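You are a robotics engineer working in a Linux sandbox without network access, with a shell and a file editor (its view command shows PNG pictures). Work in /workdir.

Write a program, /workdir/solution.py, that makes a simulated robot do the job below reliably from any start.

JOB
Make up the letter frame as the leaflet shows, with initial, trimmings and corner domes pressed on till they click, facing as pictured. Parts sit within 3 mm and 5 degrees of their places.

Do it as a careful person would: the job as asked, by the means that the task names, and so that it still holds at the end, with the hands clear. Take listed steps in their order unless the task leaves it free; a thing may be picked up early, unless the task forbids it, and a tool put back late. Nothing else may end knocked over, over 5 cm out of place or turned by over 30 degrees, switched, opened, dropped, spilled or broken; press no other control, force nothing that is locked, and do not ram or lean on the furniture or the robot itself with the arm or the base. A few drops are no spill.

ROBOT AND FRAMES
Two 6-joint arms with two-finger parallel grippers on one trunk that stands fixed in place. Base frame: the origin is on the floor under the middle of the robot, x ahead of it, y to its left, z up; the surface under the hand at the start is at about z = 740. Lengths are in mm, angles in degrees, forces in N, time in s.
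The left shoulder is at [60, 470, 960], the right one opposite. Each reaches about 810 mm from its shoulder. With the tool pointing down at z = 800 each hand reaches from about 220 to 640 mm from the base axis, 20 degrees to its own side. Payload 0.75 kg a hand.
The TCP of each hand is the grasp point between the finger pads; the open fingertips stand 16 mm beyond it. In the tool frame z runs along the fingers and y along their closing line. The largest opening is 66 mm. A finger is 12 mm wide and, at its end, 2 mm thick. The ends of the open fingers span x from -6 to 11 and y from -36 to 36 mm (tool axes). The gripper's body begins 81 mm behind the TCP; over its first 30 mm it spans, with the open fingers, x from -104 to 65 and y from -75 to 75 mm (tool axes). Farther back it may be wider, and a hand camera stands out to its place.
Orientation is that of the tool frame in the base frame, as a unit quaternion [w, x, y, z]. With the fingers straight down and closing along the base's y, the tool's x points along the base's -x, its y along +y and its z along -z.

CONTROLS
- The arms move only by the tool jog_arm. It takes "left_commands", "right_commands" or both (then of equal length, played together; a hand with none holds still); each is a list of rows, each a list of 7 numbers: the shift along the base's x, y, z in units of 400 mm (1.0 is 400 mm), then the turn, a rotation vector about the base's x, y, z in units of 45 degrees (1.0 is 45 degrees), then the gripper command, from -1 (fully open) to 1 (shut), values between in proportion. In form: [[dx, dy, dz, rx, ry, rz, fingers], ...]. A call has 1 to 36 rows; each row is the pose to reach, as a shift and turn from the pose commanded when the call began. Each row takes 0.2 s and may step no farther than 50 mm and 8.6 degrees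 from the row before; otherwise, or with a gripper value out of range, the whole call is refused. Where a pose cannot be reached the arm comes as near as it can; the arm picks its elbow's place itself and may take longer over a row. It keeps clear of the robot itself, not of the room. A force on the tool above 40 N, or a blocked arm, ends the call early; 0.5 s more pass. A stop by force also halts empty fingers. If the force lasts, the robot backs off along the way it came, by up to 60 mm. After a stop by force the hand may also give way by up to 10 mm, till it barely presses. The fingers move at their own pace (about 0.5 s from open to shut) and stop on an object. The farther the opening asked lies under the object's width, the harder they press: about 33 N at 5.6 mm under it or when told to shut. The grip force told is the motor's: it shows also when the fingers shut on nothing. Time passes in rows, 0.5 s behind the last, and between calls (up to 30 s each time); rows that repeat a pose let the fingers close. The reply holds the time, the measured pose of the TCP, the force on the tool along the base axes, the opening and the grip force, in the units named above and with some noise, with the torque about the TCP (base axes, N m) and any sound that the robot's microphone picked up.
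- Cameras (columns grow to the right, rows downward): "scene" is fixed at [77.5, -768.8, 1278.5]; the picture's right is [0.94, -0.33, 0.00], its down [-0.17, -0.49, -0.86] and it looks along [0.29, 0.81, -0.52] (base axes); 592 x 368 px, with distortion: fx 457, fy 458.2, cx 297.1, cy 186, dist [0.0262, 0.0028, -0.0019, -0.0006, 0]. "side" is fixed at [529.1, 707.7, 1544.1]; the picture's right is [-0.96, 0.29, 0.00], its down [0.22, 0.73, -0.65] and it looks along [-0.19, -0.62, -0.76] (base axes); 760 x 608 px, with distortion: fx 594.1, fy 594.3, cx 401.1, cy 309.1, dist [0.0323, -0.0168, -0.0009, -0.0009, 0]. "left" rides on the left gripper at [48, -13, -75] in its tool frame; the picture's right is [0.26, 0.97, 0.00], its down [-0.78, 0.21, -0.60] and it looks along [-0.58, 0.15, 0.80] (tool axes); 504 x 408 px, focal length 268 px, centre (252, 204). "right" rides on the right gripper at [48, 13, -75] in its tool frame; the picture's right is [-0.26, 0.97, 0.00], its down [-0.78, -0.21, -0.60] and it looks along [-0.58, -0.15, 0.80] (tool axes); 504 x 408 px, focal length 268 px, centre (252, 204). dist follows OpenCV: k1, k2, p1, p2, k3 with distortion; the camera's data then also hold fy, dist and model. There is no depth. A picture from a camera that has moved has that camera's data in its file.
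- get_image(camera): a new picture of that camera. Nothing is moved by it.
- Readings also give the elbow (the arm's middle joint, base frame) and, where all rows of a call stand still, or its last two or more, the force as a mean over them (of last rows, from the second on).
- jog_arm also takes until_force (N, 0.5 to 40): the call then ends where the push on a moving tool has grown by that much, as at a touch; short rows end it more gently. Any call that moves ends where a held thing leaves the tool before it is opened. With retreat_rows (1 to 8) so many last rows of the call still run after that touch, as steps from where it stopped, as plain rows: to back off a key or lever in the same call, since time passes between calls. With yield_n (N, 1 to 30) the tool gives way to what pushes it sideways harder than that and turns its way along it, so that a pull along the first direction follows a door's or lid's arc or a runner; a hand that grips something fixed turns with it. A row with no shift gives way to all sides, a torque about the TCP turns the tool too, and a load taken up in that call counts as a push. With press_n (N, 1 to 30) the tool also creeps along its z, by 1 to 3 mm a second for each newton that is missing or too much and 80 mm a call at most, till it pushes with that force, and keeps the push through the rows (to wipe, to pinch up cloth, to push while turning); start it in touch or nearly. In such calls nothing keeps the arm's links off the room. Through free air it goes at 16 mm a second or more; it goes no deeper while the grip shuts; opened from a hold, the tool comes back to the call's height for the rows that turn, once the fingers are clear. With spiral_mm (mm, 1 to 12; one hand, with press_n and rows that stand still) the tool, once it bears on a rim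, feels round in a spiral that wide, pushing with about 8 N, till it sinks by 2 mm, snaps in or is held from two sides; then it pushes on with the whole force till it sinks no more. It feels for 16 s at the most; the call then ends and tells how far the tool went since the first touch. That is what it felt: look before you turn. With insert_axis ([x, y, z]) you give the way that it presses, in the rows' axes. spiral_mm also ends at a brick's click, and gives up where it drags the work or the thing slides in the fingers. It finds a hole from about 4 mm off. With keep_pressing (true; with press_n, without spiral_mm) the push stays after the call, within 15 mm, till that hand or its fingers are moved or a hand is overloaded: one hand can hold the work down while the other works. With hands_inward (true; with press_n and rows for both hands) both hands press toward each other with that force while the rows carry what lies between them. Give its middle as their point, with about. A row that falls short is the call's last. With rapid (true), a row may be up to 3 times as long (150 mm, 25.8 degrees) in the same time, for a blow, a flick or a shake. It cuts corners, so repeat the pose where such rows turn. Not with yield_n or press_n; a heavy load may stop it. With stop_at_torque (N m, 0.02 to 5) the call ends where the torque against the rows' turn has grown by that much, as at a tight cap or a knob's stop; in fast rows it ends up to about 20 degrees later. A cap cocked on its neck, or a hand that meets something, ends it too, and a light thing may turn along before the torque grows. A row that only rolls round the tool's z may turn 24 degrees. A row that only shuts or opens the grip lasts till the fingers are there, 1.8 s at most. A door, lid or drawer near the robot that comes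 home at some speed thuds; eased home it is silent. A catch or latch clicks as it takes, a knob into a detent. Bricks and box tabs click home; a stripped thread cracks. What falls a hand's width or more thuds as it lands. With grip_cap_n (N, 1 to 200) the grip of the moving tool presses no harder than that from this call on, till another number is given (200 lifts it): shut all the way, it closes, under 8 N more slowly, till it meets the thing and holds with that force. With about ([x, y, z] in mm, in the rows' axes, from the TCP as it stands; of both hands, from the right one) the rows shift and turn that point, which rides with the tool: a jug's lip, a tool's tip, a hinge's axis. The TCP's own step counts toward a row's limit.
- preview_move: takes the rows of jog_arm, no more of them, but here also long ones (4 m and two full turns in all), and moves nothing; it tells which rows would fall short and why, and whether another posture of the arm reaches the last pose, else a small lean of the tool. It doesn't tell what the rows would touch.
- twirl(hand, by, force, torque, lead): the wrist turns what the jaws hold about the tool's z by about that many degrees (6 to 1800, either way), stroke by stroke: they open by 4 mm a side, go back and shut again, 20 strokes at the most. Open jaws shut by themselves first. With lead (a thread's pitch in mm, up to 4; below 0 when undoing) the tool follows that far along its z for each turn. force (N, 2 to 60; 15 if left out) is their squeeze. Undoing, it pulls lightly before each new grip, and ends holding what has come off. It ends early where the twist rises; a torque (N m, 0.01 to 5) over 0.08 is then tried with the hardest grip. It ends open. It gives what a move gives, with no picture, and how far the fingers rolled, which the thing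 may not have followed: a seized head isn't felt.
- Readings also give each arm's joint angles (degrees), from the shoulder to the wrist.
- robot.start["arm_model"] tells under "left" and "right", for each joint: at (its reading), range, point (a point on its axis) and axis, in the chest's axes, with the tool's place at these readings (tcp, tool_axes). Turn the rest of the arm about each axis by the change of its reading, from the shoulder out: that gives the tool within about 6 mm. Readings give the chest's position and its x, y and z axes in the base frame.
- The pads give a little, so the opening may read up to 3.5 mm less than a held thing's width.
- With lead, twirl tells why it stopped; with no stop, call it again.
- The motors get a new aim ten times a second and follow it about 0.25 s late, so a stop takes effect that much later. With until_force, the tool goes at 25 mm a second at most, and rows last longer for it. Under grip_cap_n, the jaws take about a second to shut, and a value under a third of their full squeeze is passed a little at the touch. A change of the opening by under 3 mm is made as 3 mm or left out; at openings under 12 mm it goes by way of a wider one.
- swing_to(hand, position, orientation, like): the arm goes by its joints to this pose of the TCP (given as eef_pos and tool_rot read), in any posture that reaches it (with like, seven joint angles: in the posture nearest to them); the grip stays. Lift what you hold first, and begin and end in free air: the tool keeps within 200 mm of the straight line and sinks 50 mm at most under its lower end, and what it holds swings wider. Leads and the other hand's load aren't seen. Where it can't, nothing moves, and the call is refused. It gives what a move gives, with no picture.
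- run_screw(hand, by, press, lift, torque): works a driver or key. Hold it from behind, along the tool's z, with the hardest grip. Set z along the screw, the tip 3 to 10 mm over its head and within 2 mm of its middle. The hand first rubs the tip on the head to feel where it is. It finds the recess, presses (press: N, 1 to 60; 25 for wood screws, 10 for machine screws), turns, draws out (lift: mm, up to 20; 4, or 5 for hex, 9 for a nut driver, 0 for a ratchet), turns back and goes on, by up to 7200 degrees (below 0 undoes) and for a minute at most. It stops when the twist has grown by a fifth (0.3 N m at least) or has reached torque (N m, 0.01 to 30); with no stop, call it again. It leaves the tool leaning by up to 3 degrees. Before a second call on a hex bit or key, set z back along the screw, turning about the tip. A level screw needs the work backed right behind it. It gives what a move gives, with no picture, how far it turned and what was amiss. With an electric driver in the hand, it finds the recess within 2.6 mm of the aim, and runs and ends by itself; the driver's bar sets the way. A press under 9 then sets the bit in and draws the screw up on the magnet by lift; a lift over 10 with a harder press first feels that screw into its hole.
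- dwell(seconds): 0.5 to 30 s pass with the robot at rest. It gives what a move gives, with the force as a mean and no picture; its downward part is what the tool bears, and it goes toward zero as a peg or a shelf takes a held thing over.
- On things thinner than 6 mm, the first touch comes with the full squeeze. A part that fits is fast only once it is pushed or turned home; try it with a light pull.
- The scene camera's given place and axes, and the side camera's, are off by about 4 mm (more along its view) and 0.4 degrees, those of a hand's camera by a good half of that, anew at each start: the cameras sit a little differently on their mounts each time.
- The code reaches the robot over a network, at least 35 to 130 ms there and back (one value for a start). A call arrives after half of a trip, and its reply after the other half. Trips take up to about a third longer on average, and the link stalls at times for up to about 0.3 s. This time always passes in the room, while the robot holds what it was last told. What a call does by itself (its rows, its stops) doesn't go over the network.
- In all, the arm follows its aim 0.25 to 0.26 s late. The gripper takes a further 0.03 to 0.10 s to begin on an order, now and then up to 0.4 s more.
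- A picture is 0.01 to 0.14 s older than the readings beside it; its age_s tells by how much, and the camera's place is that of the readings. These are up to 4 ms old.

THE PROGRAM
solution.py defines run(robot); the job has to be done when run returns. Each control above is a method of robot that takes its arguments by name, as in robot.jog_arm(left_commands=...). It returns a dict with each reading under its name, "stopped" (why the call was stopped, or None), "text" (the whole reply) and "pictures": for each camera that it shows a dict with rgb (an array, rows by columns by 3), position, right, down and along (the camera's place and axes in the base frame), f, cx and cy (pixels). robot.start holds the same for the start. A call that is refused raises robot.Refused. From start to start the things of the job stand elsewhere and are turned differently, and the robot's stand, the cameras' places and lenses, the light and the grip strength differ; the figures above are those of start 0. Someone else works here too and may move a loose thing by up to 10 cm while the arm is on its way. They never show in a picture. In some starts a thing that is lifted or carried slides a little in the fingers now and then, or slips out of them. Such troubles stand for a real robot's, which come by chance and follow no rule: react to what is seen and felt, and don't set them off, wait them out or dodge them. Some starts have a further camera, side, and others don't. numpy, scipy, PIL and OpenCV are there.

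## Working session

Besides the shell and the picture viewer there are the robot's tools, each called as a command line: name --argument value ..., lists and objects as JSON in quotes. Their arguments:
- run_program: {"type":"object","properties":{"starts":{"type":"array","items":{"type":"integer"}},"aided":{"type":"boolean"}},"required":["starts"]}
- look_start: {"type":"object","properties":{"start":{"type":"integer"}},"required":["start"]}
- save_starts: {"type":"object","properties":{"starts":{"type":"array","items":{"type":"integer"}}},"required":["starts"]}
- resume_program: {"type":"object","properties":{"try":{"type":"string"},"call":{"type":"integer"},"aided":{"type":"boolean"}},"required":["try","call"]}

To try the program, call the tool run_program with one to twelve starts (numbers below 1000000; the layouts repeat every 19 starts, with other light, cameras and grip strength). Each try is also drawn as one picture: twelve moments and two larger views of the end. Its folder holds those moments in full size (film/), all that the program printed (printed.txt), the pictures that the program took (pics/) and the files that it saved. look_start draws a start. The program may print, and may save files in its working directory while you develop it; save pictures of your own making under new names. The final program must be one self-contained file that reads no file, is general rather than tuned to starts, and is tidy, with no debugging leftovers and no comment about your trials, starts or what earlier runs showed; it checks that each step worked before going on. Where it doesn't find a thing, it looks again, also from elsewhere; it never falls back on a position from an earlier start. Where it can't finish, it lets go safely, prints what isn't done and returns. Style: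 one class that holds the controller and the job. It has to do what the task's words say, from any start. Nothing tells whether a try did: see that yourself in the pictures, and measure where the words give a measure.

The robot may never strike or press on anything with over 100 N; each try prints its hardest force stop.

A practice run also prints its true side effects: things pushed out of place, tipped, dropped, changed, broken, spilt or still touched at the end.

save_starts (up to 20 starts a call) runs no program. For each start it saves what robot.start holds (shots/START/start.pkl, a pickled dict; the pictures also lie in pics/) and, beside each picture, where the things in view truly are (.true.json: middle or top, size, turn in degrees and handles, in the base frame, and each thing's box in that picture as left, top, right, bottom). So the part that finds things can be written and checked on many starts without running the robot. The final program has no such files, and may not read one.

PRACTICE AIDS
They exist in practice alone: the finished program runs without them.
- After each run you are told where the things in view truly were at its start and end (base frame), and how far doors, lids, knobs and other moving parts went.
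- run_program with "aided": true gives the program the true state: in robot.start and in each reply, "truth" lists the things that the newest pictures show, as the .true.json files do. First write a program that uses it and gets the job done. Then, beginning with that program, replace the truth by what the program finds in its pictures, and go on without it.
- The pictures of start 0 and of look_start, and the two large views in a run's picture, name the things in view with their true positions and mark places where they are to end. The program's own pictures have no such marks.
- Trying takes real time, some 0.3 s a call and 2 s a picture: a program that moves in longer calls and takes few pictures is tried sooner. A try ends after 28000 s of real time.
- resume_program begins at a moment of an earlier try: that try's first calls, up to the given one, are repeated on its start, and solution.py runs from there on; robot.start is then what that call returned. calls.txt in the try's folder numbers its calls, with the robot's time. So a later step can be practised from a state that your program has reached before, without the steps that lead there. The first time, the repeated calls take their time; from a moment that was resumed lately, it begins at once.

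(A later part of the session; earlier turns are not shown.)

```bash
cd /workdir/src; cat a_head.py b_kit.py
```

```text
"""Makes up the rose letter frame with two soft arms and their hand cameras.

The arms are first calibrated on the pegs of the board. Each part is then found by its colour,
measured by fitting its outline, gripped, measured again in the fingers, set on its peg and
pressed home. Lengths are in mm, angles in degrees, forces in N; poses are 4 x 4 matrices.
"""
from itertools import product
from types import SimpleNamespace as Record

import cv2
import numpy as np
from scipy.optimize import least_squares
from scipy.spatial import ConvexHull
from scipy.spatial.transform import Rotation


# ---------------------------------------------------------------- geometry

def turn(axis, degrees):
    """Pose(s) turned about the x, y or z axis (0, 1, 2)."""
    angle = np.radians(degrees)
    pose = np.broadcast_to(np.eye(4), np.shape(angle) + (4, 4)).copy()
    i, j = (axis + 1) % 3, (axis + 2) % 3
    pose[..., i, i] = pose[..., j, j] = np.cos(angle)
    pose[..., j, i], pose[..., i, j] = np.sin(angle), -np.sin(angle)
    return pose


def shift(x=0., y=0., z=0.):
    """Pose(s) moved without a turn."""
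    offset = np.stack(np.broadcast_arrays(x, y, z), -1)
    pose = np.broadcast_to(np.eye(4), offset.shape[:-1] + (4, 4)).copy()
    pose[..., :3, 3] = offset
    return pose


def screw(step):
    """Pose from a shift and a rotation vector, six numbers in all."""
    pose = shift(*step[:3])
    pose[:3, :3] = cv2.Rodrigues(np.radians(np.array(step[3:], float)))[0]
    return pose


def rotation_between(start, end):
    """Rotation vector, in the outer axes, that turns one pose into the other."""
    matrix = end[..., :3, :3] @ np.swapaxes(start[..., :3, :3], -1, -2)
    return Rotation.from_matrix(matrix).as_rotvec(degrees=True)


def moved(pose, points):
    return points @ np.swapaxes(pose[..., :3, :3], -1, -2) + pose[..., None, :3, 3]


def spot_of(pose, point):
    return pose[..., :3, :3] @ np.array(point, float) + pose[..., :3, 3]


def flat(x, y, z, yaw):
    return shift(x, y, z) @ turn(2, yaw)


def yaw_of(pose):
    return np.degrees(np.arctan2(pose[..., 1, 0], pose[..., 0, 0]))


def slope_of(pose):
    return np.degrees(np.arccos(np.clip(pose[..., 2, 2], -1, 1)))


def wrapped(degrees, period=360):
    return (degrees + period / 2) % period - period / 2


inverse = np.linalg.inv
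norm = np.linalg.norm


# ---------------------------------------------------------------- the robot

HANDS = ('left', 'right')
SIDE = {'left': 1, 'right': -1}
SHOULDER = {'left': np.array([60., 470, 960]), 'right': np.array([60., -470, 960])}
JOINT_SIGNS = {'left': np.array([-1, 1, 1, -1, 1, -1]), 'right': np.ones(6)}
ELBOW_OFFSET, LINK, WRIST_TO_TCP = 59.55, 300., 199.7
STIFFNESS = np.array([6e3, 6e3, 7e3, 2e3, 2e3, 2e3])    # N mm for each degree of lag
FULL_OPENING = 66.
JOINT_CEILING = np.array([175, 69.9, 178, 175, 126, 175])
TOUCH_GIVE = .2    # how far the fingertips seem to sink into what they touch
PINCH = np.array([4., 0., 12.])    # the spot between the pads that holds a part, in tool axes
OPEN_TIPS = np.array([[3.3, 33, 16.5], [3.3, -33, 16.5]])
FINGER_ROOT = [(-9, 0, -40.5), (22.7, 14, -40.5), (22.7, 18.6, -40.5), (-9, 18.6, -40.5)]
FINGER_IN_VIEW = [np.array(FINGER_ROOT + corners) for corners in (    # blade and carriage; y counts from the pad
    list(product((-1.6, 8.2), (0, 1.5), [16.5])),
    [(-12, 0, -66), (-10, 30, -42), (31.5, 30, -42), (31.5, 30, -62), (24, 14, -62)])]
CAMERA_MOUNT = {hand: shift(48, -13 * SIDE[hand], -75) @ turn(2, 90 - 15 * SIDE[hand])
                @ turn(0, -36.47) for hand in HANDS}
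# Spread of an arm's unknowns: each joint's offset, sag and run-out; the camera's shift and turn.
ERROR_SPREAD = np.repeat([3., 3., .6, 2.2, 5., .3], [6, 6, 12, 2, 1, 3])


def joint_frames(hand, joints):
    """Frames of the six joints and, last, of the tool."""
    waist = shift(*SHOULDER[hand]) @ turn(2, joints[..., 0])
    upper = waist @ turn(1, joints[..., 1])
    fore = upper @ shift(ELBOW_OFFSET, 0, LINK) @ turn(1, joints[..., 2])
    roll = fore @ shift(z=LINK) @ turn(2, joints[..., 3])
    wrist = roll @ turn(1, joints[..., 4])
    spin = wrist @ turn(2, joints[..., 5])
    return waist, upper, fore, roll, wrist, spin, spin @ shift(z=WRIST_TO_TCP)


def forward(hand, joints):
    return joint_frames(hand, joints)[-1]


def jacobian(hand, joints, point=(0, 0, 0)):
    """Shift (per radian) and turn of a tool point with each joint."""
    *frames, tool = joint_frames(hand, joints)
    tip = spot_of(tool, point)
    axes = [frame[..., :3, axis] for frame, axis in zip(frames, (2, 1, 1, 2, 1, 2))]
    return np.stack([np.concatenate([np.cross(axis, tip - frame[..., :3, 3]), axis], -1)
                     for frame, axis in zip(frames, axes)], -1)


def arm_joints(hand, wrist):
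    """Waist, shoulder and elbow for a place of the wrist; a stretched arm if out of reach."""
    x, y, z = np.moveaxis(wrist - SHOULDER[hand], -1, 0)
    upper, radius = np.hypot(LINK, ELBOW_OFFSET), np.hypot(x, y)
    span = np.clip(np.hypot(radius, z), 10, upper + LINK - 1e-3)
    line = np.arctan2(radius, z)
    shoulder = line - np.arccos((upper ** 2 + span ** 2 - LINK ** 2) / (2 * upper * span))
    shoulder = shoulder - np.arctan2(ELBOW_OFFSET, LINK)
    forearm = line + np.arccos((LINK ** 2 + span ** 2 - upper ** 2) / (2 * LINK * span))
    return np.degrees(np.stack([np.arctan2(y, x), shoulder, forearm - shoulder], -1))


def backward(hand, pose):
    arm = arm_joints(hand, pose[..., :3, 3] - WRIST_TO_TCP * pose[..., :3, 2])
    rest = turn(1, -arm[..., 1] - arm[..., 2]) @ turn(2, -arm[..., 0]) @ pose
    wrist = [np.arctan2(rest[..., 1, 2], rest[..., 0, 2]), np.radians(slope_of(rest)),
             np.arctan2(rest[..., 2, 1], -rest[..., 2, 0])]
    return np.concatenate([arm, np.degrees(np.stack(wrist, -1))], -1)


def joint_error(hand, joints, errors):
    """How far the joints truly lie from their readings."""
    offset, sag, sine, cosine = errors[:24].reshape(4, 6)
    load, angles = jacobian(hand, joints)[..., 2, :] / 1000, np.radians(joints)
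    return offset + sag * load + sine * np.sin(angles) + cosine * np.cos(angles)


def camera_mount(hand, errors):
    return CAMERA_MOUNT[hand] @ screw(errors[24:])


def camera_pose(hand, joints, errors):
    return forward(hand, joints + joint_error(hand, joints, errors)) @ camera_mount(hand, errors)


def play_of_joints(hand, joints):
    """Middle and half width of the band in which friction holds a joint off its command."""
    friction = np.zeros_like(joints) + [.17, .3, .3, .22, .22, .22]
    friction[..., 1] += .0016 * abs(jacobian(hand, joints)[..., 2, 1])
    return friction * [0, -1, 0, 0, 0, 0] - [0, .45, .25, .03, .17, .03], friction


def strain(joints):
    """Cost of a posture; over 100 it is past a joint's limit or has a straight wrist."""
    value = np.concatenate([joints[..., [1]], -joints[..., [2, 4]], abs(joints[..., 3:])], -1)
    easy, limit = np.array([[54, -40, -36, 110, 105, 140], [68.5, -17, -14, 155, 121, 167]])
    share = np.maximum(value - easy, 0) / (limit - easy)
    return (2 * share ** 2 + np.where(share < 1.09, 6 * share ** 12, 100 * share)).sum(-1)


def pointing(heading, tilt):
    """Tool pose about the pinch: fingers tilted from straight down toward a heading."""
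    return turn(2, heading) @ turn(1, 180 - np.asarray(tilt, float)) @ shift(*-PINCH)


def pinch_frame(tool):
    """Level axes at a tool's pinch: x along its heading, y along the fingers' closing line."""
    return flat(*spot_of(tool, PINCH), yaw_of(tool @ turn(2, 90)) - 90)


def tip_drop(tilt):
    """How far the lowest corner of the fingertips lies under the pinch."""
    return 4.5 * np.cos(np.radians(tilt)) + np.sin(np.radians(tilt)) * np.where(tilt > 0, 4.2, -5.6)


def finger_points(opening, side):
    """Points on one finger, from its tip up to its carriage, in tool axes."""
    depths = np.array([0, 4, 9, 15, 22, 30, 42, 57.])
    blade = [(8.2 + .255 * d - across * (9.8 + .385 * d), opening / 2 + out * (1.5 + .3 * d), 16.5 - d)
             for d, across, out in product(depths, (0, .5, 1), (0, 1))]
    carriage = list(product((-10, 31.5), opening / 2 + np.array([0, 15, 30]), (-42, -62)))
    return np.array(blade + carriage) * [1, side, 1]


def hand_points(hand, opening):
    """Points on the fingers, the gripper's body, the block on its back and the camera."""
    body = [*product((-34, 34), (-75, -38, 0, 38, 75), (-81, -111)), *product((-104, -70), (-32, 32), (-95, -140))]
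    camera = [(x, y - 13 * SIDE[hand], z) for x, z in ((55, -69), (65, -83), (41, -80)) for y in (-11, 0, 11)]
    return np.vstack([finger_points(opening, 1), finger_points(opening, -1), body, camera])


def stand_gap(hand, joints):
    """How far the hand, going by its readings, stays off the robot's stand."""
    x, _, z = np.moveaxis(moved(forward(hand, joints), hand_points(hand, FULL_OPENING)) - [170, 0, 830], -1, 0)
    return np.where((x > 0) & (z > 0), np.hypot(x, z), np.maximum(x, z)).min(-1)


# ---------------------------------------------------------------- the kit
# Board axes: u to the right and v away from the robot, from the middle of its top face.
# A part's axes are those of the board once it faces as pictured, from the middle of its underside.

def circle(radius, z, u=0., v=0., count=24):
    angles = np.arange(count) * 2 * np.pi / count
    return np.c_[u + radius * np.cos(angles), v + radius * np.sin(angles), z + 0 * angles]


def lathe(*profile, u=0., v=0.):
    return np.vstack([circle(radius, z, u, v) for radius, z in profile])


def ball(radius, z, v=0.):
    return lathe(*[(radius * np.cos(a), z + radius * np.sin(a)) for a in np.radians(range(-60, 90, 20))], v=v)


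def level_loop(corners, z):
    return np.c_[np.array(corners, float), np.full(len(corners), z)]


def prism(corners, low, high):
    return np.vstack([level_loop(corners, low), level_loop(corners, high)])


def oblong(left, right, half_width):
    return [(left, -half_width), (right, -half_width), (right, half_width), (left, half_width)]


def shape_of(solids, sheets=(), marks=(), tops=(), dotted=False):
    """Convex solids and thin sheets make up the silhouette; marks (loops) and tops (solids) lie on it."""
    return Record(solids=list(solids), sheets=list(sheets), marks=list(marks), tops=list(tops), dotted=dotted, edges=None)


def rose_shape(radii, heights, bud):
    rim = circle(np.array(radii), np.array(heights), count=len(radii))
    return shape_of([lathe((7.5, 0), (7.5, 8)), lathe(*bud, u=-.5)], [rim])


def moulding_shape(length, lap):
    """A strip with a hole in each half-lapped end; lap gives the heights of those ends."""
    end = length / 2
    steps = np.linspace(22 - end, end - 22, 5)
    body = [prism(oblong(left, right, 11), 0, 12) for left, right in zip(steps, steps[1:])]
    laps = [prism(oblong(side * end, side * (end - 22), 11), *lap) for side in (1, -1)]
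    top = end if lap[1] == 12 else end - 22
    holes = [circle(2.8, lap[1], side * (end - 11)) for side in (1, -1)]
    return shape_of(body + laps, marks=[level_loop(oblong(-top, top, 11), 12)] + holes)


LARGE_ROSE = rose_shape(
    [16.6, 15.8, 15.5, 16.3, 16.4, 16.3, 16.6, 16.6, 15, 12.8, 14.6, 15.2, 15.8, 16.1, 16.3, 16.1, 15.3, 13.8, 13.6, 15,
     16.5, 17.6, 18.4, 19, 18.7, 18, 16.1, 15.4, 15.7, 15.7, 15.5, 15.2, 15.1, 14.3, 14, 16.1, 17.2, 17.9, 17.9, 17.3],
    [13.4, 13.1, 11.8, 10.8, 10.9, 12.5, 14.4, 14.9, 13.9, 12.6, 12.4, 13.3, 13.8, 13.5, 12.9, 12.7, 12.5, 11.9, 11.3, 11.4,
     11.5, 11.7, 12.5, 13.1, 13, 12.9, 12.4, 11.9, 12.8, 14.2, 15.1, 15.2, 15.2, 14.5, 12.3, 11.1, 12.6, 14.2, 14.4, 13.7],
    [(12, 17.3), (5, 21)])
MEDIUM_ROSE = rose_shape(
    [14.4, 15.7, 16.4, 16.4, 16, 15.6, 14.7, 14.8, 16, 16.2, 15.7, 14.7, 13.9, 13.3, 12.2, 12.9, 14.3, 15.3, 16.2, 17,
     17.1, 16.3, 14.9, 12.8, 13.4, 15.4, 16.9, 17.1, 16.6, 16.3, 16.1, 14.7, 13.9, 15.2, 16, 16.3, 16.4, 16.2, 15.2, 13.9],
    [11.1, 11.7, 12.5, 12.9, 12.9, 13, 12.5, 11.1, 11.1, 11.7, 11.9, 11.9, 11.9, 12.1, 11.8, 10.7, 10.6, 11.5, 12.5, 13.3,
     13.8, 13.8, 13.4, 12.6, 11.6, 11.4, 12.1, 12.9, 13.6, 14, 13.9, 13, 11.7, 11.9, 12.5, 12.6, 12.5, 12.3, 12, 11.6],
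    [(9.3, 18), (3, 19.5)])
SMALL_ROSE = rose_shape(
    [12.2, 10.9, 12.4, 13.5, 13.9, 13.7, 13.5, 13.4, 13, 11.9, 10.5, 11.7, 13.2, 14.1, 14.3, 14, 13.4, 12.7, 11.9, 12.2,
     13.2, 13.7, 13.9, 13.8, 13.3, 12.4, 13.6, 14.1, 13.8, 13.9, 14.1, 14, 13.7, 12.3, 11.9, 12.9, 13.2, 13.3, 13.3, 13],
    [12.2, 11.8, 11.3, 11.3, 11.3, 11.6, 12.4, 13, 12.7, 11.7, 10.9, 11.1, 12, 12.9, 13.3, 13.6, 13.6, 13.6, 13.2, 12.4,
     12, 12.2, 12.5, 12.6, 12.4, 12, 11.5, 11.6, 11.6, 11.3, 11.4, 12, 12.4, 11.9, 11, 10.9, 11, 11.2, 11.6, 12],
    [(10, 15.5), (6, 18.5)])
LEAF = np.array([(2, 5.1, 9.4), (5.6, 12.3, 10.3), (10.2, 15.3, 11.1), (16.7, 16.6, 11.9), (21.9, 17.1, 12.5),
                 (19.5, 10.3, 11.6), (16.5, 5.5, 11.4), (19.9, 4.5, 13.2)])
SPRIG = shape_of([lathe((7.4, 0), (7.4, 9)), ball(5.7, 12.2)],
                 [np.vstack([LEAF, (27.4, 0, 14.7), LEAF[::-1] * [1, -1, 1]])], tops=[ball(5.7, 12.2)])
WING, *PEARLS = [np.c_[loop, 9.8 + .32 * np.array(loop)[:, 0]] for loop in [
    [(3, 5.3), (5.3, 10.1), (9.7, 12.8), (13.7, 14.3), (17.3, 14.2), (19.3, 12.2), (19.3, 9.4), (17.6, 5.8), (13.7, 2.8),
     (8.4, -.4), (11.6, -3.8), (14.1, -7.4), (13.9, -10.6), (11.5, -12.2), (8, -11.4), (4.3, -9), (3.1, -6.1)],
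    *[circle(1.1, 0, u, v)[:, :2] for u, v in ((12.4, 11.1), (15.8, 11.6), (16.3, 8), (10.9, -9))]]]
BUTTERFLY = shape_of([lathe((7.3, 0), (7.3, 9)), np.vstack([ball(2.3, 11.1, 12.5), ball(1.5, 11.1, -10.1)])],
                     [WING, WING * [-1, 1, 1]], [loop * [side, 1, 1] for loop in [WING] + PEARLS for side in (1, -1)])
BEAD_TOP = 11.8
BEAD = shape_of([lathe((8.7, 0), (8.8, 10.3), (7.6, BEAD_TOP))])
DOME = shape_of([lathe((8, 0), (8, 8), (7, 10.5), (4.1, 12.2), (1, 13))])
CARD = shape_of([prism(oblong(-29, 29, 42), 0, 4)], marks=[circle(2.4, 4, -15, v) for v in (22, -22)])
K_ARM = np.array([(-7, 0), (-2.3, 0), (24, 34), (6, 34), (-7, 15.2)])
INITIAL = shape_of([prism(part, 0, 12) for part in (oblong(-23.1, -7, 34), K_ARM, K_ARM * [1, -1])], dotted=True)
LETTER_PRINTS = """
|                     |                     |    .....            |
|    .+++             |                     |    .###+.    .++.   |
|    .##+             |                     |     +##+      ++.   |
|    .##+             |     ......+++.      |     .##+      +.    |
|    .##+             |    ...    .+#++     |      ###.    .+     |
|    .##+             |    ..      +###.    |      +##+    +.     |
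|    .##+             |            .###.    |      +##+   .+      |
|    .##+             |            .###.    |      .###.  +.      |
|    .##+     .+..    |            .###.    |      .###. .+       |
|    .##+     .+.     |            .###.    |       +##+ ..       |
|    .##+     ..      |      ......+###.    |       .###++        |
|    .##+    ..       |    .+++.   .###.    |       .+###.        |
|    .##+   ..        |   .##+.    .###.    |        +##+         |
|    .##+  .++        |   +##+     .###.    |        .##.         |
|    .##+..+##.       |  .###+     .###+    |         #+          |
|    .###+..##+.      |  .###+     .###+    |         +.          |
|    .##+.  .##+      |  .###+     .###+    |        ..           |
|    .+#+    +##.     |   +###.    .###+    |        +.           |
|    .##+    .##+     |   .+##+.....+##+.   |  .    ..            |
|    .##+     +##+    |    ..++..   .....   |  +.  ..             |
|    .+#+.    +##+.   |                     |  .+++.              |
|     ....    .....   |                     |                     |
|                     |                     |                     |"""    # in cells of 0.5 mm
LETTERS = {letter: np.float32([[' .+#'.index(cell) for cell in row.split('|')[column]]
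                               for row in LETTER_PRINTS.splitlines()[1:]]) for column, letter in enumerate('kay', 1)}


def kind_of(name, shape, tint, leeway, grips, **traits):
    """A sort of part. A grip is a spot (u, v, height), its width, its headings, its tilts and a toll.

    Rough grips are not steady enough to set it on its pegs. The tint is its colour against the
    board's green, within a leeway. It looks the same after a turn by its period. It is gripped with
    the fingertips at least so far over its underside (clearance), at one of its rolls and with at
    most this squeeze, may swivel so far in that grip, and is pressed at one of its crowns. The pegs
    that take it stand so high; it may go on to them leaning about the x axis of its hinge. Holes
    are given where there are two.
    """
    corners = np.vstack(shape.solids + shape.sheets)
    usual = dict(period=360, clearance=2., squeeze=22, swivel=3, clicks=True, peg=7, letter=None, leans=[0],
                 hinge=np.eye(4), crowns=[(0, 0, corners[:, 2].max())], size=2 * norm(corners[:, :2], axis=1).max(),
                 rough_grips=[], rolls=[0], holes=[])
    return Record(name=name, shape=shape, corners=corners, tint=np.array(tint), leeway=np.array(leeway),
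                  grips=grips, **{**usual, **traits})


ALL_ROUND, TILTS = range(0, 360, 10), range(-25, 66, 5)


def round_kind(name, shape, width, tint, leeway, widest_at=0, **traits):
    return kind_of(name, shape, tint, leeway, [((0, 0, widest_at), width, ALL_ROUND, TILTS, 0)], **traits)


def stem_grips(headings):
    """Grips on the sprig's stem from behind its leaves."""
    return [(spot_of(turn(2, heading), (-4.5 - abs(heading) / 20, 0, 0)), 14, [heading], tilts, toll + (heading / 8) ** 2)
            for heading in headings for tilts, toll in ((range(10, 41, 5), 0), ((0, 45, 50), 6))]


def moulding_kind(name, length, lap):
    grips = [((share * length, 0, 0), 21.5, (0, 180), TILTS, 0) for share in (-.38, -.3, -.2, -.1, 0, .1, .2, .3, .38)]
    return kind_of(name, moulding_shape(length, lap), (.115, .57, .03), (.035, .045, .4), grips,
                   period=180, squeeze=30, clicks=False, peg=19 - lap[0], leans=range(-28, 29, 4),
                   hinge=shift(z=lap[0]), crowns=[(side * (length / 2 - 30), 0, 12) for side in (1, -1)],
                   holes=[(side * (length / 2 - 11), 0, lap[0]) for side in (1, -1)])


KINDS = {kind.name: kind for kind in [
    kind_of('card', CARD, (.615, -.335, -.15), (.08, .15, .35),
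            [((0, v, 0), 57.5, (90, 270), TILTS, 0) for v in range(-30, 31, 15)], clearance=-1., squeeze=12, clicks=False,
            peg=11, leans=range(0, 13, 4), hinge=flat(-15, 0, 0, -90), crowns=[(-15, 10, 4), (-15, -10, 4)],
            rolls=range(-8, 9, 4), holes=[(-15, 22, 0), (-15, -22, 0)]),
    kind_of('initial', INITIAL, (.53, .215, -.54), (.12, .1, .35),
            [((-10.5, 0, 0), 25.5, (90, 270), TILTS, 0), ((-8.5, 22.6, 0), 38, (53, 233), TILTS, 3),
             ((-8.5, -22.6, 0), 38, (127, 307), TILTS, 3)], squeeze=30, crowns=[(-15, 0, 12)],
            holes=[(-15, 22, 0), (-15, -22, 0)]),
    moulding_kind('long moulding', 230, (0, 6)),
    moulding_kind('short moulding', 180, (6, 12)),
    kind_of('butterfly', BUTTERFLY, (.71, -.39, -.5), (.1, .25, .35),
            [((0, 1.5, 13.5), 25.5, (0, 180), range(-15, 31, 5), 0), ((0, 1.5, 13.5), 25.5, (0, 180), (35, 40), 4),
             ((2.7, 1, 15), 40.5, (128, 308), TILTS, 2), ((-2.7, 1, 15), 40.5, (52, 232), TILTS, 2)],
            rough_grips=[((0, 10.8, 16), 39, (90, 270), TILTS, 3)], crowns=[(0, 0, 13)]),
    kind_of('leaf sprig', SPRIG, (-.075, -.105, -.31), (.05, .08, .3), stem_grips([0]),
            rough_grips=stem_grips([-20, -15, -10, -5, 5, 10, 15, 20]), clearance=1., squeeze=26),
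    round_kind('small rose', SMALL_ROSE, 21.5, (-.28, .445, -.67), (.15, .08, .5), widest_at=11),
    round_kind('medium rose', MEDIUM_ROSE, 23.5, (.6, .575, -.6), (.17, .08, .5), widest_at=11),
    round_kind('large rose', LARGE_ROSE, 27, (.28, .24, -.25), (.07, .12, .4), widest_at=11),
    round_kind('blue bead', BEAD, 17, (-.085, .735, -.08), (.08, .08, .35), squeeze=30, swivel=.01, letter='y'),
    round_kind('white bead', BEAD, 17, (.2, .475, .22), (.06, .08, .25), squeeze=30, swivel=.01, letter='a'),
    round_kind('yellow bead', BEAD, 17, (.33, -.05, .04), (.09, .3, .2), squeeze=30, swivel=.01, letter='k'),
    round_kind('corner dome', DOME, 15, (.45, -.25, -.62), (.1, .25, .4), squeeze=30, swivel=.01, period=0,
               leans=(0, 5, 10))]}

# The leaflet's steps: each part's place (u, v, height, turn) on the board.
STEPS = [('card', 0, 18, 0, 0), ('initial', 0, 18, 4, 0),
         ('yellow bead', -30, -47, 0, 0), ('white bead', 0, -47, 0, 0), ('blue bead', 30, -47, 0, 0),
         ('large rose', 67, 43, 0, 0), ('small rose', 50, 8, 0, 0), ('medium rose', 74, -19, 0, 0),
         ('small rose', -52, -4, 0, 0), ('large rose', -67, -43, 0, 0),
         ('butterfly', -62, 40, 0, 0), ('leaf sprig', 59, -50, 0, 0),
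         ('long moulding', 0, 79, 0, 0), ('long moulding', 0, -79, 0, 0),
         ('short moulding', -104, 0, 0, 90), ('short moulding', 104, 0, 0, 90),
         *[('corner dome', u, v, 12, 0) for v in (79, -79) for u in (-104, 104)]]
TABLE_TOP, TRAY_FLOOR, BOARD_TOP, RISER_TOP = 740., 744., 748., 750.
BOARD_SIZE = (230, 180)
PEGS = np.array([(u, v, 4) for _, u, v, _, _ in STEPS[2:12]] + [(-15, 40, 5.9), (-15, -4, 5.9)])    # their middles
PINS = [(u, v) for _, u, v, _, _ in STEPS[-4:]]
TRAY = kind_of('tray', shape_of([prism(oblong(-115, 115, 125), 0, 0)]), (.245, .585, -.76), (.05, .06, .35), [],
               period=180)
TRAY_RIM = shape_of([prism(oblong(-126, 126, 136), 0, 9)])
RISER = shape_of([prism(oblong(-20, 20, 32), -10, -2)])
TABLE = shape_of([prism([(-425, -245), (600, -245), (600, 240), (-425, 240)], -48, -8)])
BOARD = shape_of([prism(oblong(-115, 115, 90), -8, 0)])
HOLDERS = shape_of([prism(np.sign(pin) * np.array(oblong(88, 134, 23)) + [0, 1.08 * pin[1]], -8, -1) for pin in PINS])
PIN_IN_HOLE = shape_of([lathe((3.2, 0), (3.2, .05)), lathe((2.5, 0), (2.5, 6), (1.5, 7))])
BACKGROUNDS = np.array([(0, 0, 0), (.165, .505, -.15), TRAY.tint])    # tints of board, table and tray
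CARRY_HEIGHT = 44    # over the board; clears everything that lies on the table
MAP_CORNER, MAP_SIZE = np.array([150., -700.]), np.array([640, 1400])


def peg_shape(u, v, height, radius=2.):
    return shape_of([lathe((radius, 0), (radius, height - radius), (.3 * radius, height), u=u, v=v)])


def joined(shapes, poses):
    return shape_of(*[[moved(pose, piece) for shape, pose in zip(shapes, poses) for piece in getattr(shape, sort)]
                      for sort in ('solids', 'sheets', 'marks', 'tops')])


NEARBY = shift([0, 1.5, -1.5, 0, 0], [0, 0, 0, 1.5, -1.5])    # where a fit is started from
PRESS_OFFSETS = [(0, 0), (1.7, 0), (-1.7, 0), (.5, 1.7), (.5, -1.7)]    # along and across the hand's heading


def likeliest_entry(misses):
    """The offset at which to try a peg next, given where the part bore on it and whether it began to sink there."""
    offsets = np.array(list(product(np.arange(-5, 5.1, .5), repeat=2)))
    odds = (1 + (norm(offsets, axis=1) / 2.8) ** 2) ** -3
    for spot, caught in misses:
        distance = norm(offsets - spot, axis=1)
        near = np.exp(-(distance / 2.1) ** 4)
        odds *= (1 - .8 * np.exp(-(distance / 1.2) ** 4)) * (.15 + (near if caught else 1 - near))
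    return offsets[np.argmax(np.exp(-norm(offsets[:, None] - offsets, axis=-1) ** 2) @ odds)]
```

```bash
cd /workdir/src; cat c_vision.py
```

```text
# ---------------------------------------------------------------- pictures

def make_view(picture, pose=None, mount=None, opening=None):
    """A picture with its camera; for a hand camera, also where the fingers hide the scene."""
    if pose is None:
        pose = shift(*picture['position'])
        pose[:3, :3] = np.array([picture[axis] for axis in ('right', 'down', 'along')]).T
    light = cv2.GaussianBlur(np.float32(picture['rgb'] / 255) ** 2.2, (0, 0), .6)
    view = Record(light=light, image=255 * light ** (1 / 2.2), pose=pose, focal=picture['f'],
                  centre=np.array([picture['cx'], picture['cy']]) - .5,
                  clear=np.zeros(light.shape[:2], np.uint8))
    view.clear[2:-2, 2:-2] = 1
    if mount is not None:
        mounted = Record(**{**vars(view), 'pose': mount})
        for piece, side in product(FINGER_IN_VIEW, (1, -1)):
            hull = cv2.convexHull(np.int32(project(mounted, (piece + [0, opening / 2, 0]) * [1, side, 1]).round()))
            cv2.fillConvexPoly(view.clear, hull, 0)
            cv2.polylines(view.clear, [hull], True, 0, 5)
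    return view


def project(view, points):
    local = (points - view.pose[..., None, :3, 3]) @ view.pose[..., :3, :3]
    return local[..., :2] / np.maximum(local[..., 2:], 2) * view.focal + view.centre


def on_plane(view, pixels, height):
    rays = np.c_[(pixels - view.centre) / view.focal, np.ones(len(pixels))] @ view.pose[:3, :3].T
    return view.pose[:3, 3] + rays * (height - view.pose[2, 3]) / np.minimum(rays[:, 2:], -1e-3)


def sample(image, pixels):
    pixels = np.float32(pixels)
    if pixels.size == 0:
        return np.zeros(pixels.shape[:-1] + image.shape[2:], image.dtype)
    values = cv2.remap(image, pixels[None] if pixels.ndim == 2 else pixels, None, cv2.INTER_LINEAR)
    return values[0] if pixels.ndim == 2 else values


def overhead(view, corner, cells, pitch):
    """The picture laid on a level plane, rows along x and columns along y, and what shows of it."""
    grid = np.moveaxis(np.mgrid[:cells[0], :cells[1], :1][..., 0], 0, -1) * pitch + corner
    pixels = project(view, grid)
    return sample(view.image, pixels), sample(view.clear, pixels) > 0


def greenness(image):
    """Hardly changed by shade, or by warm or cool light."""
    return np.log(image + 4) @ [-1, 2, -1]


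def board_in(view):
    """Pose of the green patch that is most like the board in size, and how far off that size is."""
    corner, pitch = np.array([200, -450, BOARD_TOP]), 3.
    image, shown = overhead(view, corner, (200, 300), pitch)
    green = cv2.morphologyEx(np.uint8((greenness(image) > .4) & shown), cv2.MORPH_OPEN, np.ones((3, 3)))
    best = (np.inf, None)
    for outline in cv2.findContours(green, cv2.RETR_EXTERNAL, cv2.CHAIN_APPROX_NONE)[0]:
        middle, size, angle = cv2.minAreaRect(outline[:, 0, ::-1].astype(np.float32))
        misfit = abs(np.sort(size)[::-1] * pitch / BOARD_SIZE - 1).sum()
        misfit += abs(cv2.contourArea(outline) * pitch ** 2 / np.prod(BOARD_SIZE) - 1)
        if misfit < best[0]:
            x, y = corner[:2] + np.array(middle) * pitch
            best = (misfit, flat(x, y, BOARD_TOP, wrapped(angle, 90) - 90))
    return best


def peg_spots(view):
    """Middles of the small wooden spots that lie wholly on green."""
    red = np.log((view.image[..., 0] + 4) / (view.image[..., 1] + 4))
    around = (cv2.medianBlur(np.uint8(np.clip(128 + 200 * red, 0, 255)), 31) - 128.) / 200
    green = greenness(view.image) > .35
    count, labels, boxes, _ = cv2.connectedComponentsWithStats(np.uint8(red - around > .17))
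    spots = []
    for label, (x, y, width, height, area) in enumerate(boxes):
        box = np.s_[y - 3:y + height + 3, x - 3:x + width + 3]
        if not (10 < area < 500 and area > .4 * width * height and min(x, y) >= 3
                and view.clear[box].all()):
            continue
        spot = np.uint8(labels[box] == label)
        near, inner, outer = (cv2.dilate(spot, np.ones((size, size))) for size in (3, 5, 7))
        ring = outer > inner
        low, high = np.median(red[box][ring]), np.percentile(red[box][spot > 0], 70)
        if green[box][ring].mean() > .95 and red[box][ring].max() < low + .6 * (high - low):
            weight = np.clip(((red[box] - low) / (high - low) - .2) / .6, 0, 1) * near
            spots.append((np.mgrid[box] * weight).sum((1, 2))[::-1] / weight.sum())
    return np.array(spots).reshape(-1, 2)


def match_pegs(view, board, doubt):
    """Pairs the spots with the pegs by their pattern; gives peg numbers and pixels."""
    pixels = peg_spots(view)
    seen = on_plane(view, pixels, board[2, 3] + 4)[:, :2] @ [1, 1j]
    known = moved(board, PEGS)[:, :2] @ [1, 1j]
    pairs = np.argwhere(abs(seen[:, None] - known) < doubt)
    best, numbers, good = 0, np.zeros(len(seen), int), np.zeros(len(seen), bool)
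    for (i, a), (j, b) in product(pairs, pairs):
        scale = (known[a] - known[b]) / (seen[i] - seen[j]) if i < j else 0
        if abs(scale - 1) < .3:
            gaps = abs((known[a] + scale * (seen - seen[i]))[:, None] - known)
            score = np.maximum(0, 1 - gaps.min(1) / 8).sum()
            if score > best:
                best, numbers, good = score, gaps.argmin(1), gaps.min(1) < 8
    return numbers[good], pixels[good]



def outlines(view, shape, pose):
    """Closed loops of model points that together bound a shape's silhouette."""
    hulls = [cv2.convexHull(np.float32(project(view, moved(pose, solid))), returnPoints=False)[:, 0]
             for solid in shape.solids]
    return [solid[hull] for solid, hull in zip(shape.solids, hulls)] + shape.sheets


def silhouette(view, shape, pose):
    mask = np.zeros_like(view.clear)
    for loop in outlines(view, shape, pose):
        cv2.fillPoly(mask, [np.int32(16 * project(view, moved(pose, loop)))], 1, shift=4)
    return mask


def contour(view, shape, pose):
    """Model points where the picture should have an edge, and the edges' normals there."""
    if shape.edges is not None:
        shown = sample(view.clear, project(view, moved(pose, shape.edges[:, :3]))) > 0
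        return np.hsplit(shape.edges[shown], [3])
    mask, bounds, result = silhouette(view, shape, pose), outlines(view, shape, pose), []
    for number, loop in enumerate(bounds + shape.marks + outlines(view, shape_of(shape.tops), pose)):
        loop = np.vstack([loop, loop[0]])
        way = np.r_[0, np.cumsum(norm(np.diff(loop, axis=0), axis=1))]
        stations = np.linspace(0, way[-1], int(way[-1]) + 2)
        points = np.stack([np.interp(stations, way, column) for column in loop.T], -1)
        tangents = np.diff(project(view, moved(pose, points)), axis=0)
        normals = tangents[:, ::-1] * [1, -1] / (norm(tangents, axis=1, keepdims=True) + 1e-9)
        points = np.stack([np.interp(stations[1:] - stations[1] / 2, way, column) for column in loop.T], -1)
        pixels = project(view, moved(pose, points))
        inner = sample(mask, pixels + 1.8 * normals) & sample(mask, pixels - 1.8 * normals)
        shown = (sample(view.clear, pixels) > 0) & ((inner == 0) | (number >= len(bounds)))
        result.append(np.c_[points, normals][shown])
    return np.hsplit(np.vstack(result), [3])


def colour_change(ratios):
    """Size of a relative change, in which hue counts for more than shade."""
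    shade = ratios.mean(-1)
    return np.hypot(shade, 3 * norm(ratios - shade[..., None], axis=-1))


def edges_across(view, pixels, normals, reach):
    """Places and weights of the changes of colour along the normals through some pixels."""
    offsets = np.arange(-reach - 1, reach + 1.1, .5)
    line = pixels[:, None] + normals[:, None] * offsets[:, None]
    beside = .8 * normals[:, None, ::-1] * [1, -1]
    profile = sample(view.light, line + beside) + sample(view.light, line - beside)
    change = profile[:, 2:] - profile[:, :-2]
    strength = colour_change(change / (profile.mean(1, keepdims=True) + .01))
    contrast = colour_change(change / (profile[:, 2:] + profile[:, :-2] + .02))
    before, here, after = strength[:, :-2], strength[:, 1:-1], strength[:, 2:]
    peak = (here >= before) & (here > after) & (sample(view.clear, line)[:, 2:-2] > 0)
    places = offsets[2:-2] + peak * .25 * (after - before) / (2 * here - before - after + 1e-9)
    return places, peak * (contrast ** 2 / (contrast ** 2 + .1 ** 2))[:, 1:-1]


def traced(view, shape, pose):
    """The shape with the very edges that a picture shows on it, to follow it by in later pictures."""
    shades = np.log(view.image + 10)
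    slopes = np.stack([cv2.Sobel(shades, -1, 1, 0), cv2.Sobel(shades, -1, 0, 1)], -1)
    slopes = np.take_along_axis(slopes, norm(slopes, axis=-1).argmax(-1)[..., None, None], 2)[:, :, 0]
    edges = cv2.Canny(*np.int16(100 * np.moveaxis(slopes, -1, 0)), 20, 35, L2gradient=True)
    rows, columns = np.nonzero(edges * view.clear * cv2.dilate(silhouette(view, shape, pose), np.ones((5, 5))))
    normals = slopes[rows, columns] / norm(slopes[rows, columns], axis=1, keepdims=True)
    pixels = np.c_[columns, rows]
    places, weights = edges_across(view, pixels, normals, 2)
    weights = weights * (abs(places) < 1)
    pixels = pixels + normals * ((places * weights).sum(1) / (weights.sum(1) + 1e-6))[:, None]
    camera = inverse(pose) @ view.pose
    rays = np.c_[(pixels - view.centre) / view.focal, np.ones(len(pixels))] @ camera[:3, :3].T
    depths = []
    for piece in shape.solids + shape.sheets:
        planes = ConvexHull(np.vstack([piece, piece - [0, 0, .5]])).equations
        rates = rays @ planes[:, :3].T
        crossings = -(planes @ camera[:, 3]) / (rates + 1e-9)
        entry, leaving = np.where(rates < 0, crossings, 0).max(1), np.where(rates > 0, crossings, 1e4).min(1)
        depths.append(np.minimum(entry, (entry + leaving) / 2) + 1e4 * np.maximum(np.ceil(entry - leaving), 0))
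    points = camera[:3, 3] + rays * (np.min(depths, 0) % 1e4)[:, None]
    return Record(**{**vars(shape), 'dotted': False, 'edges': np.c_[points, normals][weights.sum(1) > .5]})


def without_dots(view, pose):
    """The view with the small bright dots taken off a thing that lies at this pose."""
    size = int(4.5 * view.focal / max(norm((view.pose - pose)[:3, 3]), 50)) | 1
    disc = cv2.getStructuringElement(cv2.MORPH_ELLIPSE, (size, size))
    return Record(**{**vars(view), 'light': cv2.morphologyEx(view.light, cv2.MORPH_OPEN, disc)})


def fit_outline(views, shape, pose, spread, frame=None, blurs=(4, 3, 2, 1.3, .9, .7)):
    """Moves a shape onto the edges in some pictures; gives its pose and the share of its outline found.

    The spread tells how far it may shift and turn along the axes of a frame, or along its own.
    """
    frame = pose if frame is None else frame
    views = [without_dots(view, pose) for view in views] if shape.dotted else views
    relative, step, spread = inverse(frame) @ pose, np.zeros(6), np.array(spread, float)
    for blur in blurs:
        poses, found = np.array([frame @ screw(step + probe) @ relative for probe in .1 * np.eye(7, 6, -1)]), []
        for view in views:
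            points, normals = contour(view, shape, poses[0])
            if len(points) < 12:
                return pose, 0.
            pixels = project(view, moved(poses, points))
            found.append((((pixels[1:] - pixels[0]) * normals).sum(-1).T / .1 * spread,
                          *edges_across(view, pixels[0], normals, np.ceil(2.5 * blur))))
        rates, places, weights = map(np.vstack, zip(*found))
        change = np.zeros(6)
        for _ in range(3):
            likely = weights * np.exp(-.5 * ((places - (rates @ change)[:, None]) / blur) ** 2)
            trust = 3 / (1 + len(rates) / 100) / (likely.sum(1) + .15)
            change = np.linalg.solve(rates.T * (trust * likely.sum(1)) @ rates + np.eye(6),
                                     rates.T @ (trust * (likely * places).sum(1)) - step / spread)
        step = step + change * spread
    return frame @ screw(step) @ relative, likely.max(1).mean()


def fingertips_in(views, mount):
    """Pixels of both open fingertips, from pictures in which only the dark fingers stay the same."""
    still = np.percentile([view.light[..., 1] for view in views], 80, 0)
    mounted, pixels = Record(**{**vars(views[0]), 'pose': mount}), []
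    for side, tip in zip((1, -1), OPEN_TIPS):
        blade = shape_of([finger_points(FULL_OPENING, side)[:-12]])
        guess = project(mounted, tip[None])[0]
        mounted.clear = cv2.circle(np.zeros_like(mounted.clear), np.int32(guess), 30, 1, -1)
        bright = np.median(still[mounted.clear > silhouette(mounted, blade, np.eye(4))])
        mounted.light = np.float32(np.clip(still / bright, .3, .75))[..., None].repeat(3, -1)
        pose, score = fit_outline([mounted], blade, np.eye(4), [9, 9, .01, .01, .01, .01], shift(*tip),
                                  (6, 4, 3, 2, 2, 1.3, .9, .7))
        pixels.append(project(mounted, moved(pose, tip[None]))[0] if score > .5 else guess)
    return np.array(pixels)


def tints_of(image, green):
    """Red and blue against green, and brightness, each set against the board's colour."""
    return (np.log(image + 4) - np.log(green + 4)) @ np.array([[1, 0, 0], [-1, -1, 1], [0, 1, 0]])


def balanced(tints, shown):
    """Takes out a picture's own exposure and cast, going by the board, table and tray in it."""
    gaps = (tints[shown][::7, None] - BACKGROUNDS).reshape(-1, 3)
    gaps = gaps[norm(gaps * [1, 1, .12], axis=1) < .07]
    return tints - np.median(gaps, 0) if len(gaps) > 50 else tints


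def likeness(tints, kind):
    return np.exp(-.5 * (((tints - kind.tint) / kind.leeway) ** 2).sum(-1))


def mosaic(views, corner, cells, pitch):
    """Tints of the table from above, each cell from the view that shows it best."""
    best, tints = np.zeros(cells), np.full((*cells, 3), 9.)
    grid = np.moveaxis(np.mgrid[:cells[0], :cells[1]], 0, -1) * pitch + corner
    for view in views:
        image, shown = overhead(view, np.r_[corner, BOARD_TOP + 6], cells, pitch)
        height = view.pose[2, 3] - BOARD_TOP
        quality = shown * height / (height ** 2 + ((grid - view.pose[:2, 3]) ** 2).sum(-1))
        tints[quality > best] = balanced(tints_of(image, view.green), shown)[quality > best]
        best = np.maximum(best, quality)
    return Record(tints=tints, corner=corner, pitch=pitch, grid=grid, free=np.zeros(cells, np.float32))


def paint(chart, corner, pitch, shape, pose, value=None):
    """Draws a shape from above on a chart of the table, with a value or else with its height."""
    pieces = [moved(pose, piece) for piece in shape.solids + shape.sheets]
    for number in np.argsort([piece[:, 2].max() for piece in pieces]):
        cells = np.int32(16 * (pieces[number][:, 1::-1] - corner[::-1]) / pitch)
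        outline = cv2.convexHull(cells) if number < len(shape.solids) else cells
        cv2.fillPoly(chart, [outline], pieces[number][:, 2].max() if value is None else value, shift=4)


def best_match(chart, kind, prior=1.):
    """Where a patch of a kind's colour and outline stands out most: its score, x, y and yaw."""
    like = np.float32(np.minimum(1.4 * likeness(chart.tints, kind), 1)) * chart.free
    half, best = int((kind.size / 2 + 12) / chart.pitch), (-1, 0, 0, 0)
    all_round = kind.grips and kind.grips[0][2] is ALL_ROUND
    for yaw in [0] if all_round else np.arange(0, kind.period, min(20, 600 / kind.size)):
        inside = np.zeros((2 * half + 1,) * 2, np.uint8)
        paint(inside, np.full(2, -half * chart.pitch), chart.pitch, kind.shape, turn(2, yaw), 1)
        distance = cv2.distanceTransform(1 - inside, cv2.DIST_L2, 3) * chart.pitch
        ring = (distance > 3) & (distance < 10)
        scores = cv2.filter2D(like, -1, inside / inside.sum() - ring / ring.sum(), borderType=cv2.BORDER_CONSTANT)
        scores = scores * prior
        cell = np.unravel_index(scores.argmax(), scores.shape)
        best = max(best, (scores[cell], *(chart.corner + chart.pitch * np.array(cell)), yaw))
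    return best


def strike_out(chart, part):
    """Takes a known part off a chart; of a large one only its own colour, since others may lie on it."""
    taken = np.zeros_like(chart.free)
    paint(taken, chart.corner, chart.pitch, part.kind.shape, part.pose, 1)
    if part.done and part.kind.size > 60:
        taken *= cv2.morphologyEx(np.float32(likeness(chart.tints, part.kind) > .1), cv2.MORPH_OPEN, np.ones((3, 3)))
        chart.free *= 1 - cv2.dilate(taken, np.ones((3, 3)))
    else:
        chart.free *= 1 - cv2.dilate(taken, np.ones((5, 5)))


def read_letter(view, kind, pose):
    """Shifts and turns a bead's pose so that it lies under its letter; also gives a score up to 1."""
    rows, columns = np.mgrid[-44:45, -44:45] / 4
    face = np.stack([columns, -rows, np.full_like(rows, BEAD_TOP)], -1)
    shades = np.log(sample(view.image, project(view, moved(pose, face))).sum(-1) + 10)
    ink = cv2.morphologyEx(shades, cv2.MORPH_BLACKHAT, cv2.getStructuringElement(cv2.MORPH_ELLIPSE, (13, 13)))
    best = (-1, 0, 0, 0)
    for yaw in range(360):
        warp = cv2.getRotationMatrix2D((10, 11), yaw, 2) + [[0, 0, 16], [0, 0, 15]]
        template = cv2.warpAffine(LETTERS[kind.letter], warp, (53, 53))
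        _, match, _, (column, row) = cv2.minMaxLoc(cv2.matchTemplate(ink, template, cv2.TM_CCOEFF_NORMED))
        best = max(best, (match, (column - 18) / 4, (18 - row) / 4, yaw))
    match, u, v, yaw = best
    return pose @ flat(u, v, 0, yaw), 3 * match - 2


def best_fit(views, shape, starts, *arguments):
    return max((fit_outline(views, shape, start, *arguments) for start in starts), key=lambda fit: fit[1])


def locate(view, kind, pose, leeway):
    """Sharpens where a level part lies, by its letter or its outline; also gives a score up to 1."""
    if kind.letter:
        return read_letter(view, kind, pose)
    return best_fit([view], kind.shape, NEARBY @ pose, [leeway, leeway, .01, .01, .01, 4 if kind.period else .01])


def follow(view, shape, pose, spread, frame):
    """Finds a traced shape again after it may have slid or turned; also gives a score up to 1."""
    moves = [step * axis for axis in np.diag(spread) if axis.max() > 1 for step in (-3, -2, -1, 1, 2, 3)]
    starts = [frame @ screw(move) @ inverse(frame) @ pose for move in [np.zeros(6)] + moves]
    return best_fit([view], shape, starts, spread, frame, (2, 1.3, .9, .7))


def measure(view, kind, pose):
    """Fits a level part whose place is known roughly and whose facing may be unknown."""
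    yaws = np.arange(0, 360, 18 if kind.period and not kind.letter else 360)
    starts = pose @ (turn(2, yaws) if kind.size < 150 else shift(np.arange(-50, 51, 10)))

    def fitted(start):
        found, score = fit_outline([view], kind.shape, start, [5, 5, 1, .3, .3, 12])
        return flat(*found[:2, 3], start[2, 3], yaw_of(found)), score

    fits = sorted(map(fitted, starts), key=lambda fit: -fit[1])
    fits += [fitted(start) for found, _ in fits[:3] for start in shift([3, -3, 0, 0], [0, 0, 3, -3]) @ found]
    pose, score = max(fits, key=lambda fit: fit[1])
    return read_letter(view, kind, pose) if kind.letter else (pose, score)


def measure_askew(views, kind, pose):
    """Fits a part that may lie at any slope to several pictures, starting from its best level pose."""
    middle = shift(z=kind.corners[:, 2].max() / 2)
    slopes = (20, 40, 65, 90, 125, 180) if kind.size < 60 else (6, 14)
    tips = [np.eye(4)] + [turn(2, way) @ turn(0, slope) @ turn(2, -way) for slope in slopes for way in range(0, 360, 45)]
    starts = [shift(z=lift) @ pose @ middle @ tip @ inverse(middle) for tip in tips for lift in (0, 7)]
    if kind.size > 150:
        starts += [pose @ shift(along, across, 4) @ middle @ turn(0, roll) @ inverse(middle)
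                   for along, across, roll in product(range(-45, 46, 9), (-5, 5), (-90, -40, 0, 40, 90))]
    spread = [5, 5, 5] + [min(15, 500 / kind.size)] * 3
    rough = sorted((fit_outline(views, kind.shape, start, spread, start @ middle, (4, 3, 2)) for start in starts),
                   key=lambda fit: -fit[1])
    return best_fit(views, kind.shape, [found for found, _ in rough[:8]], spread)
```

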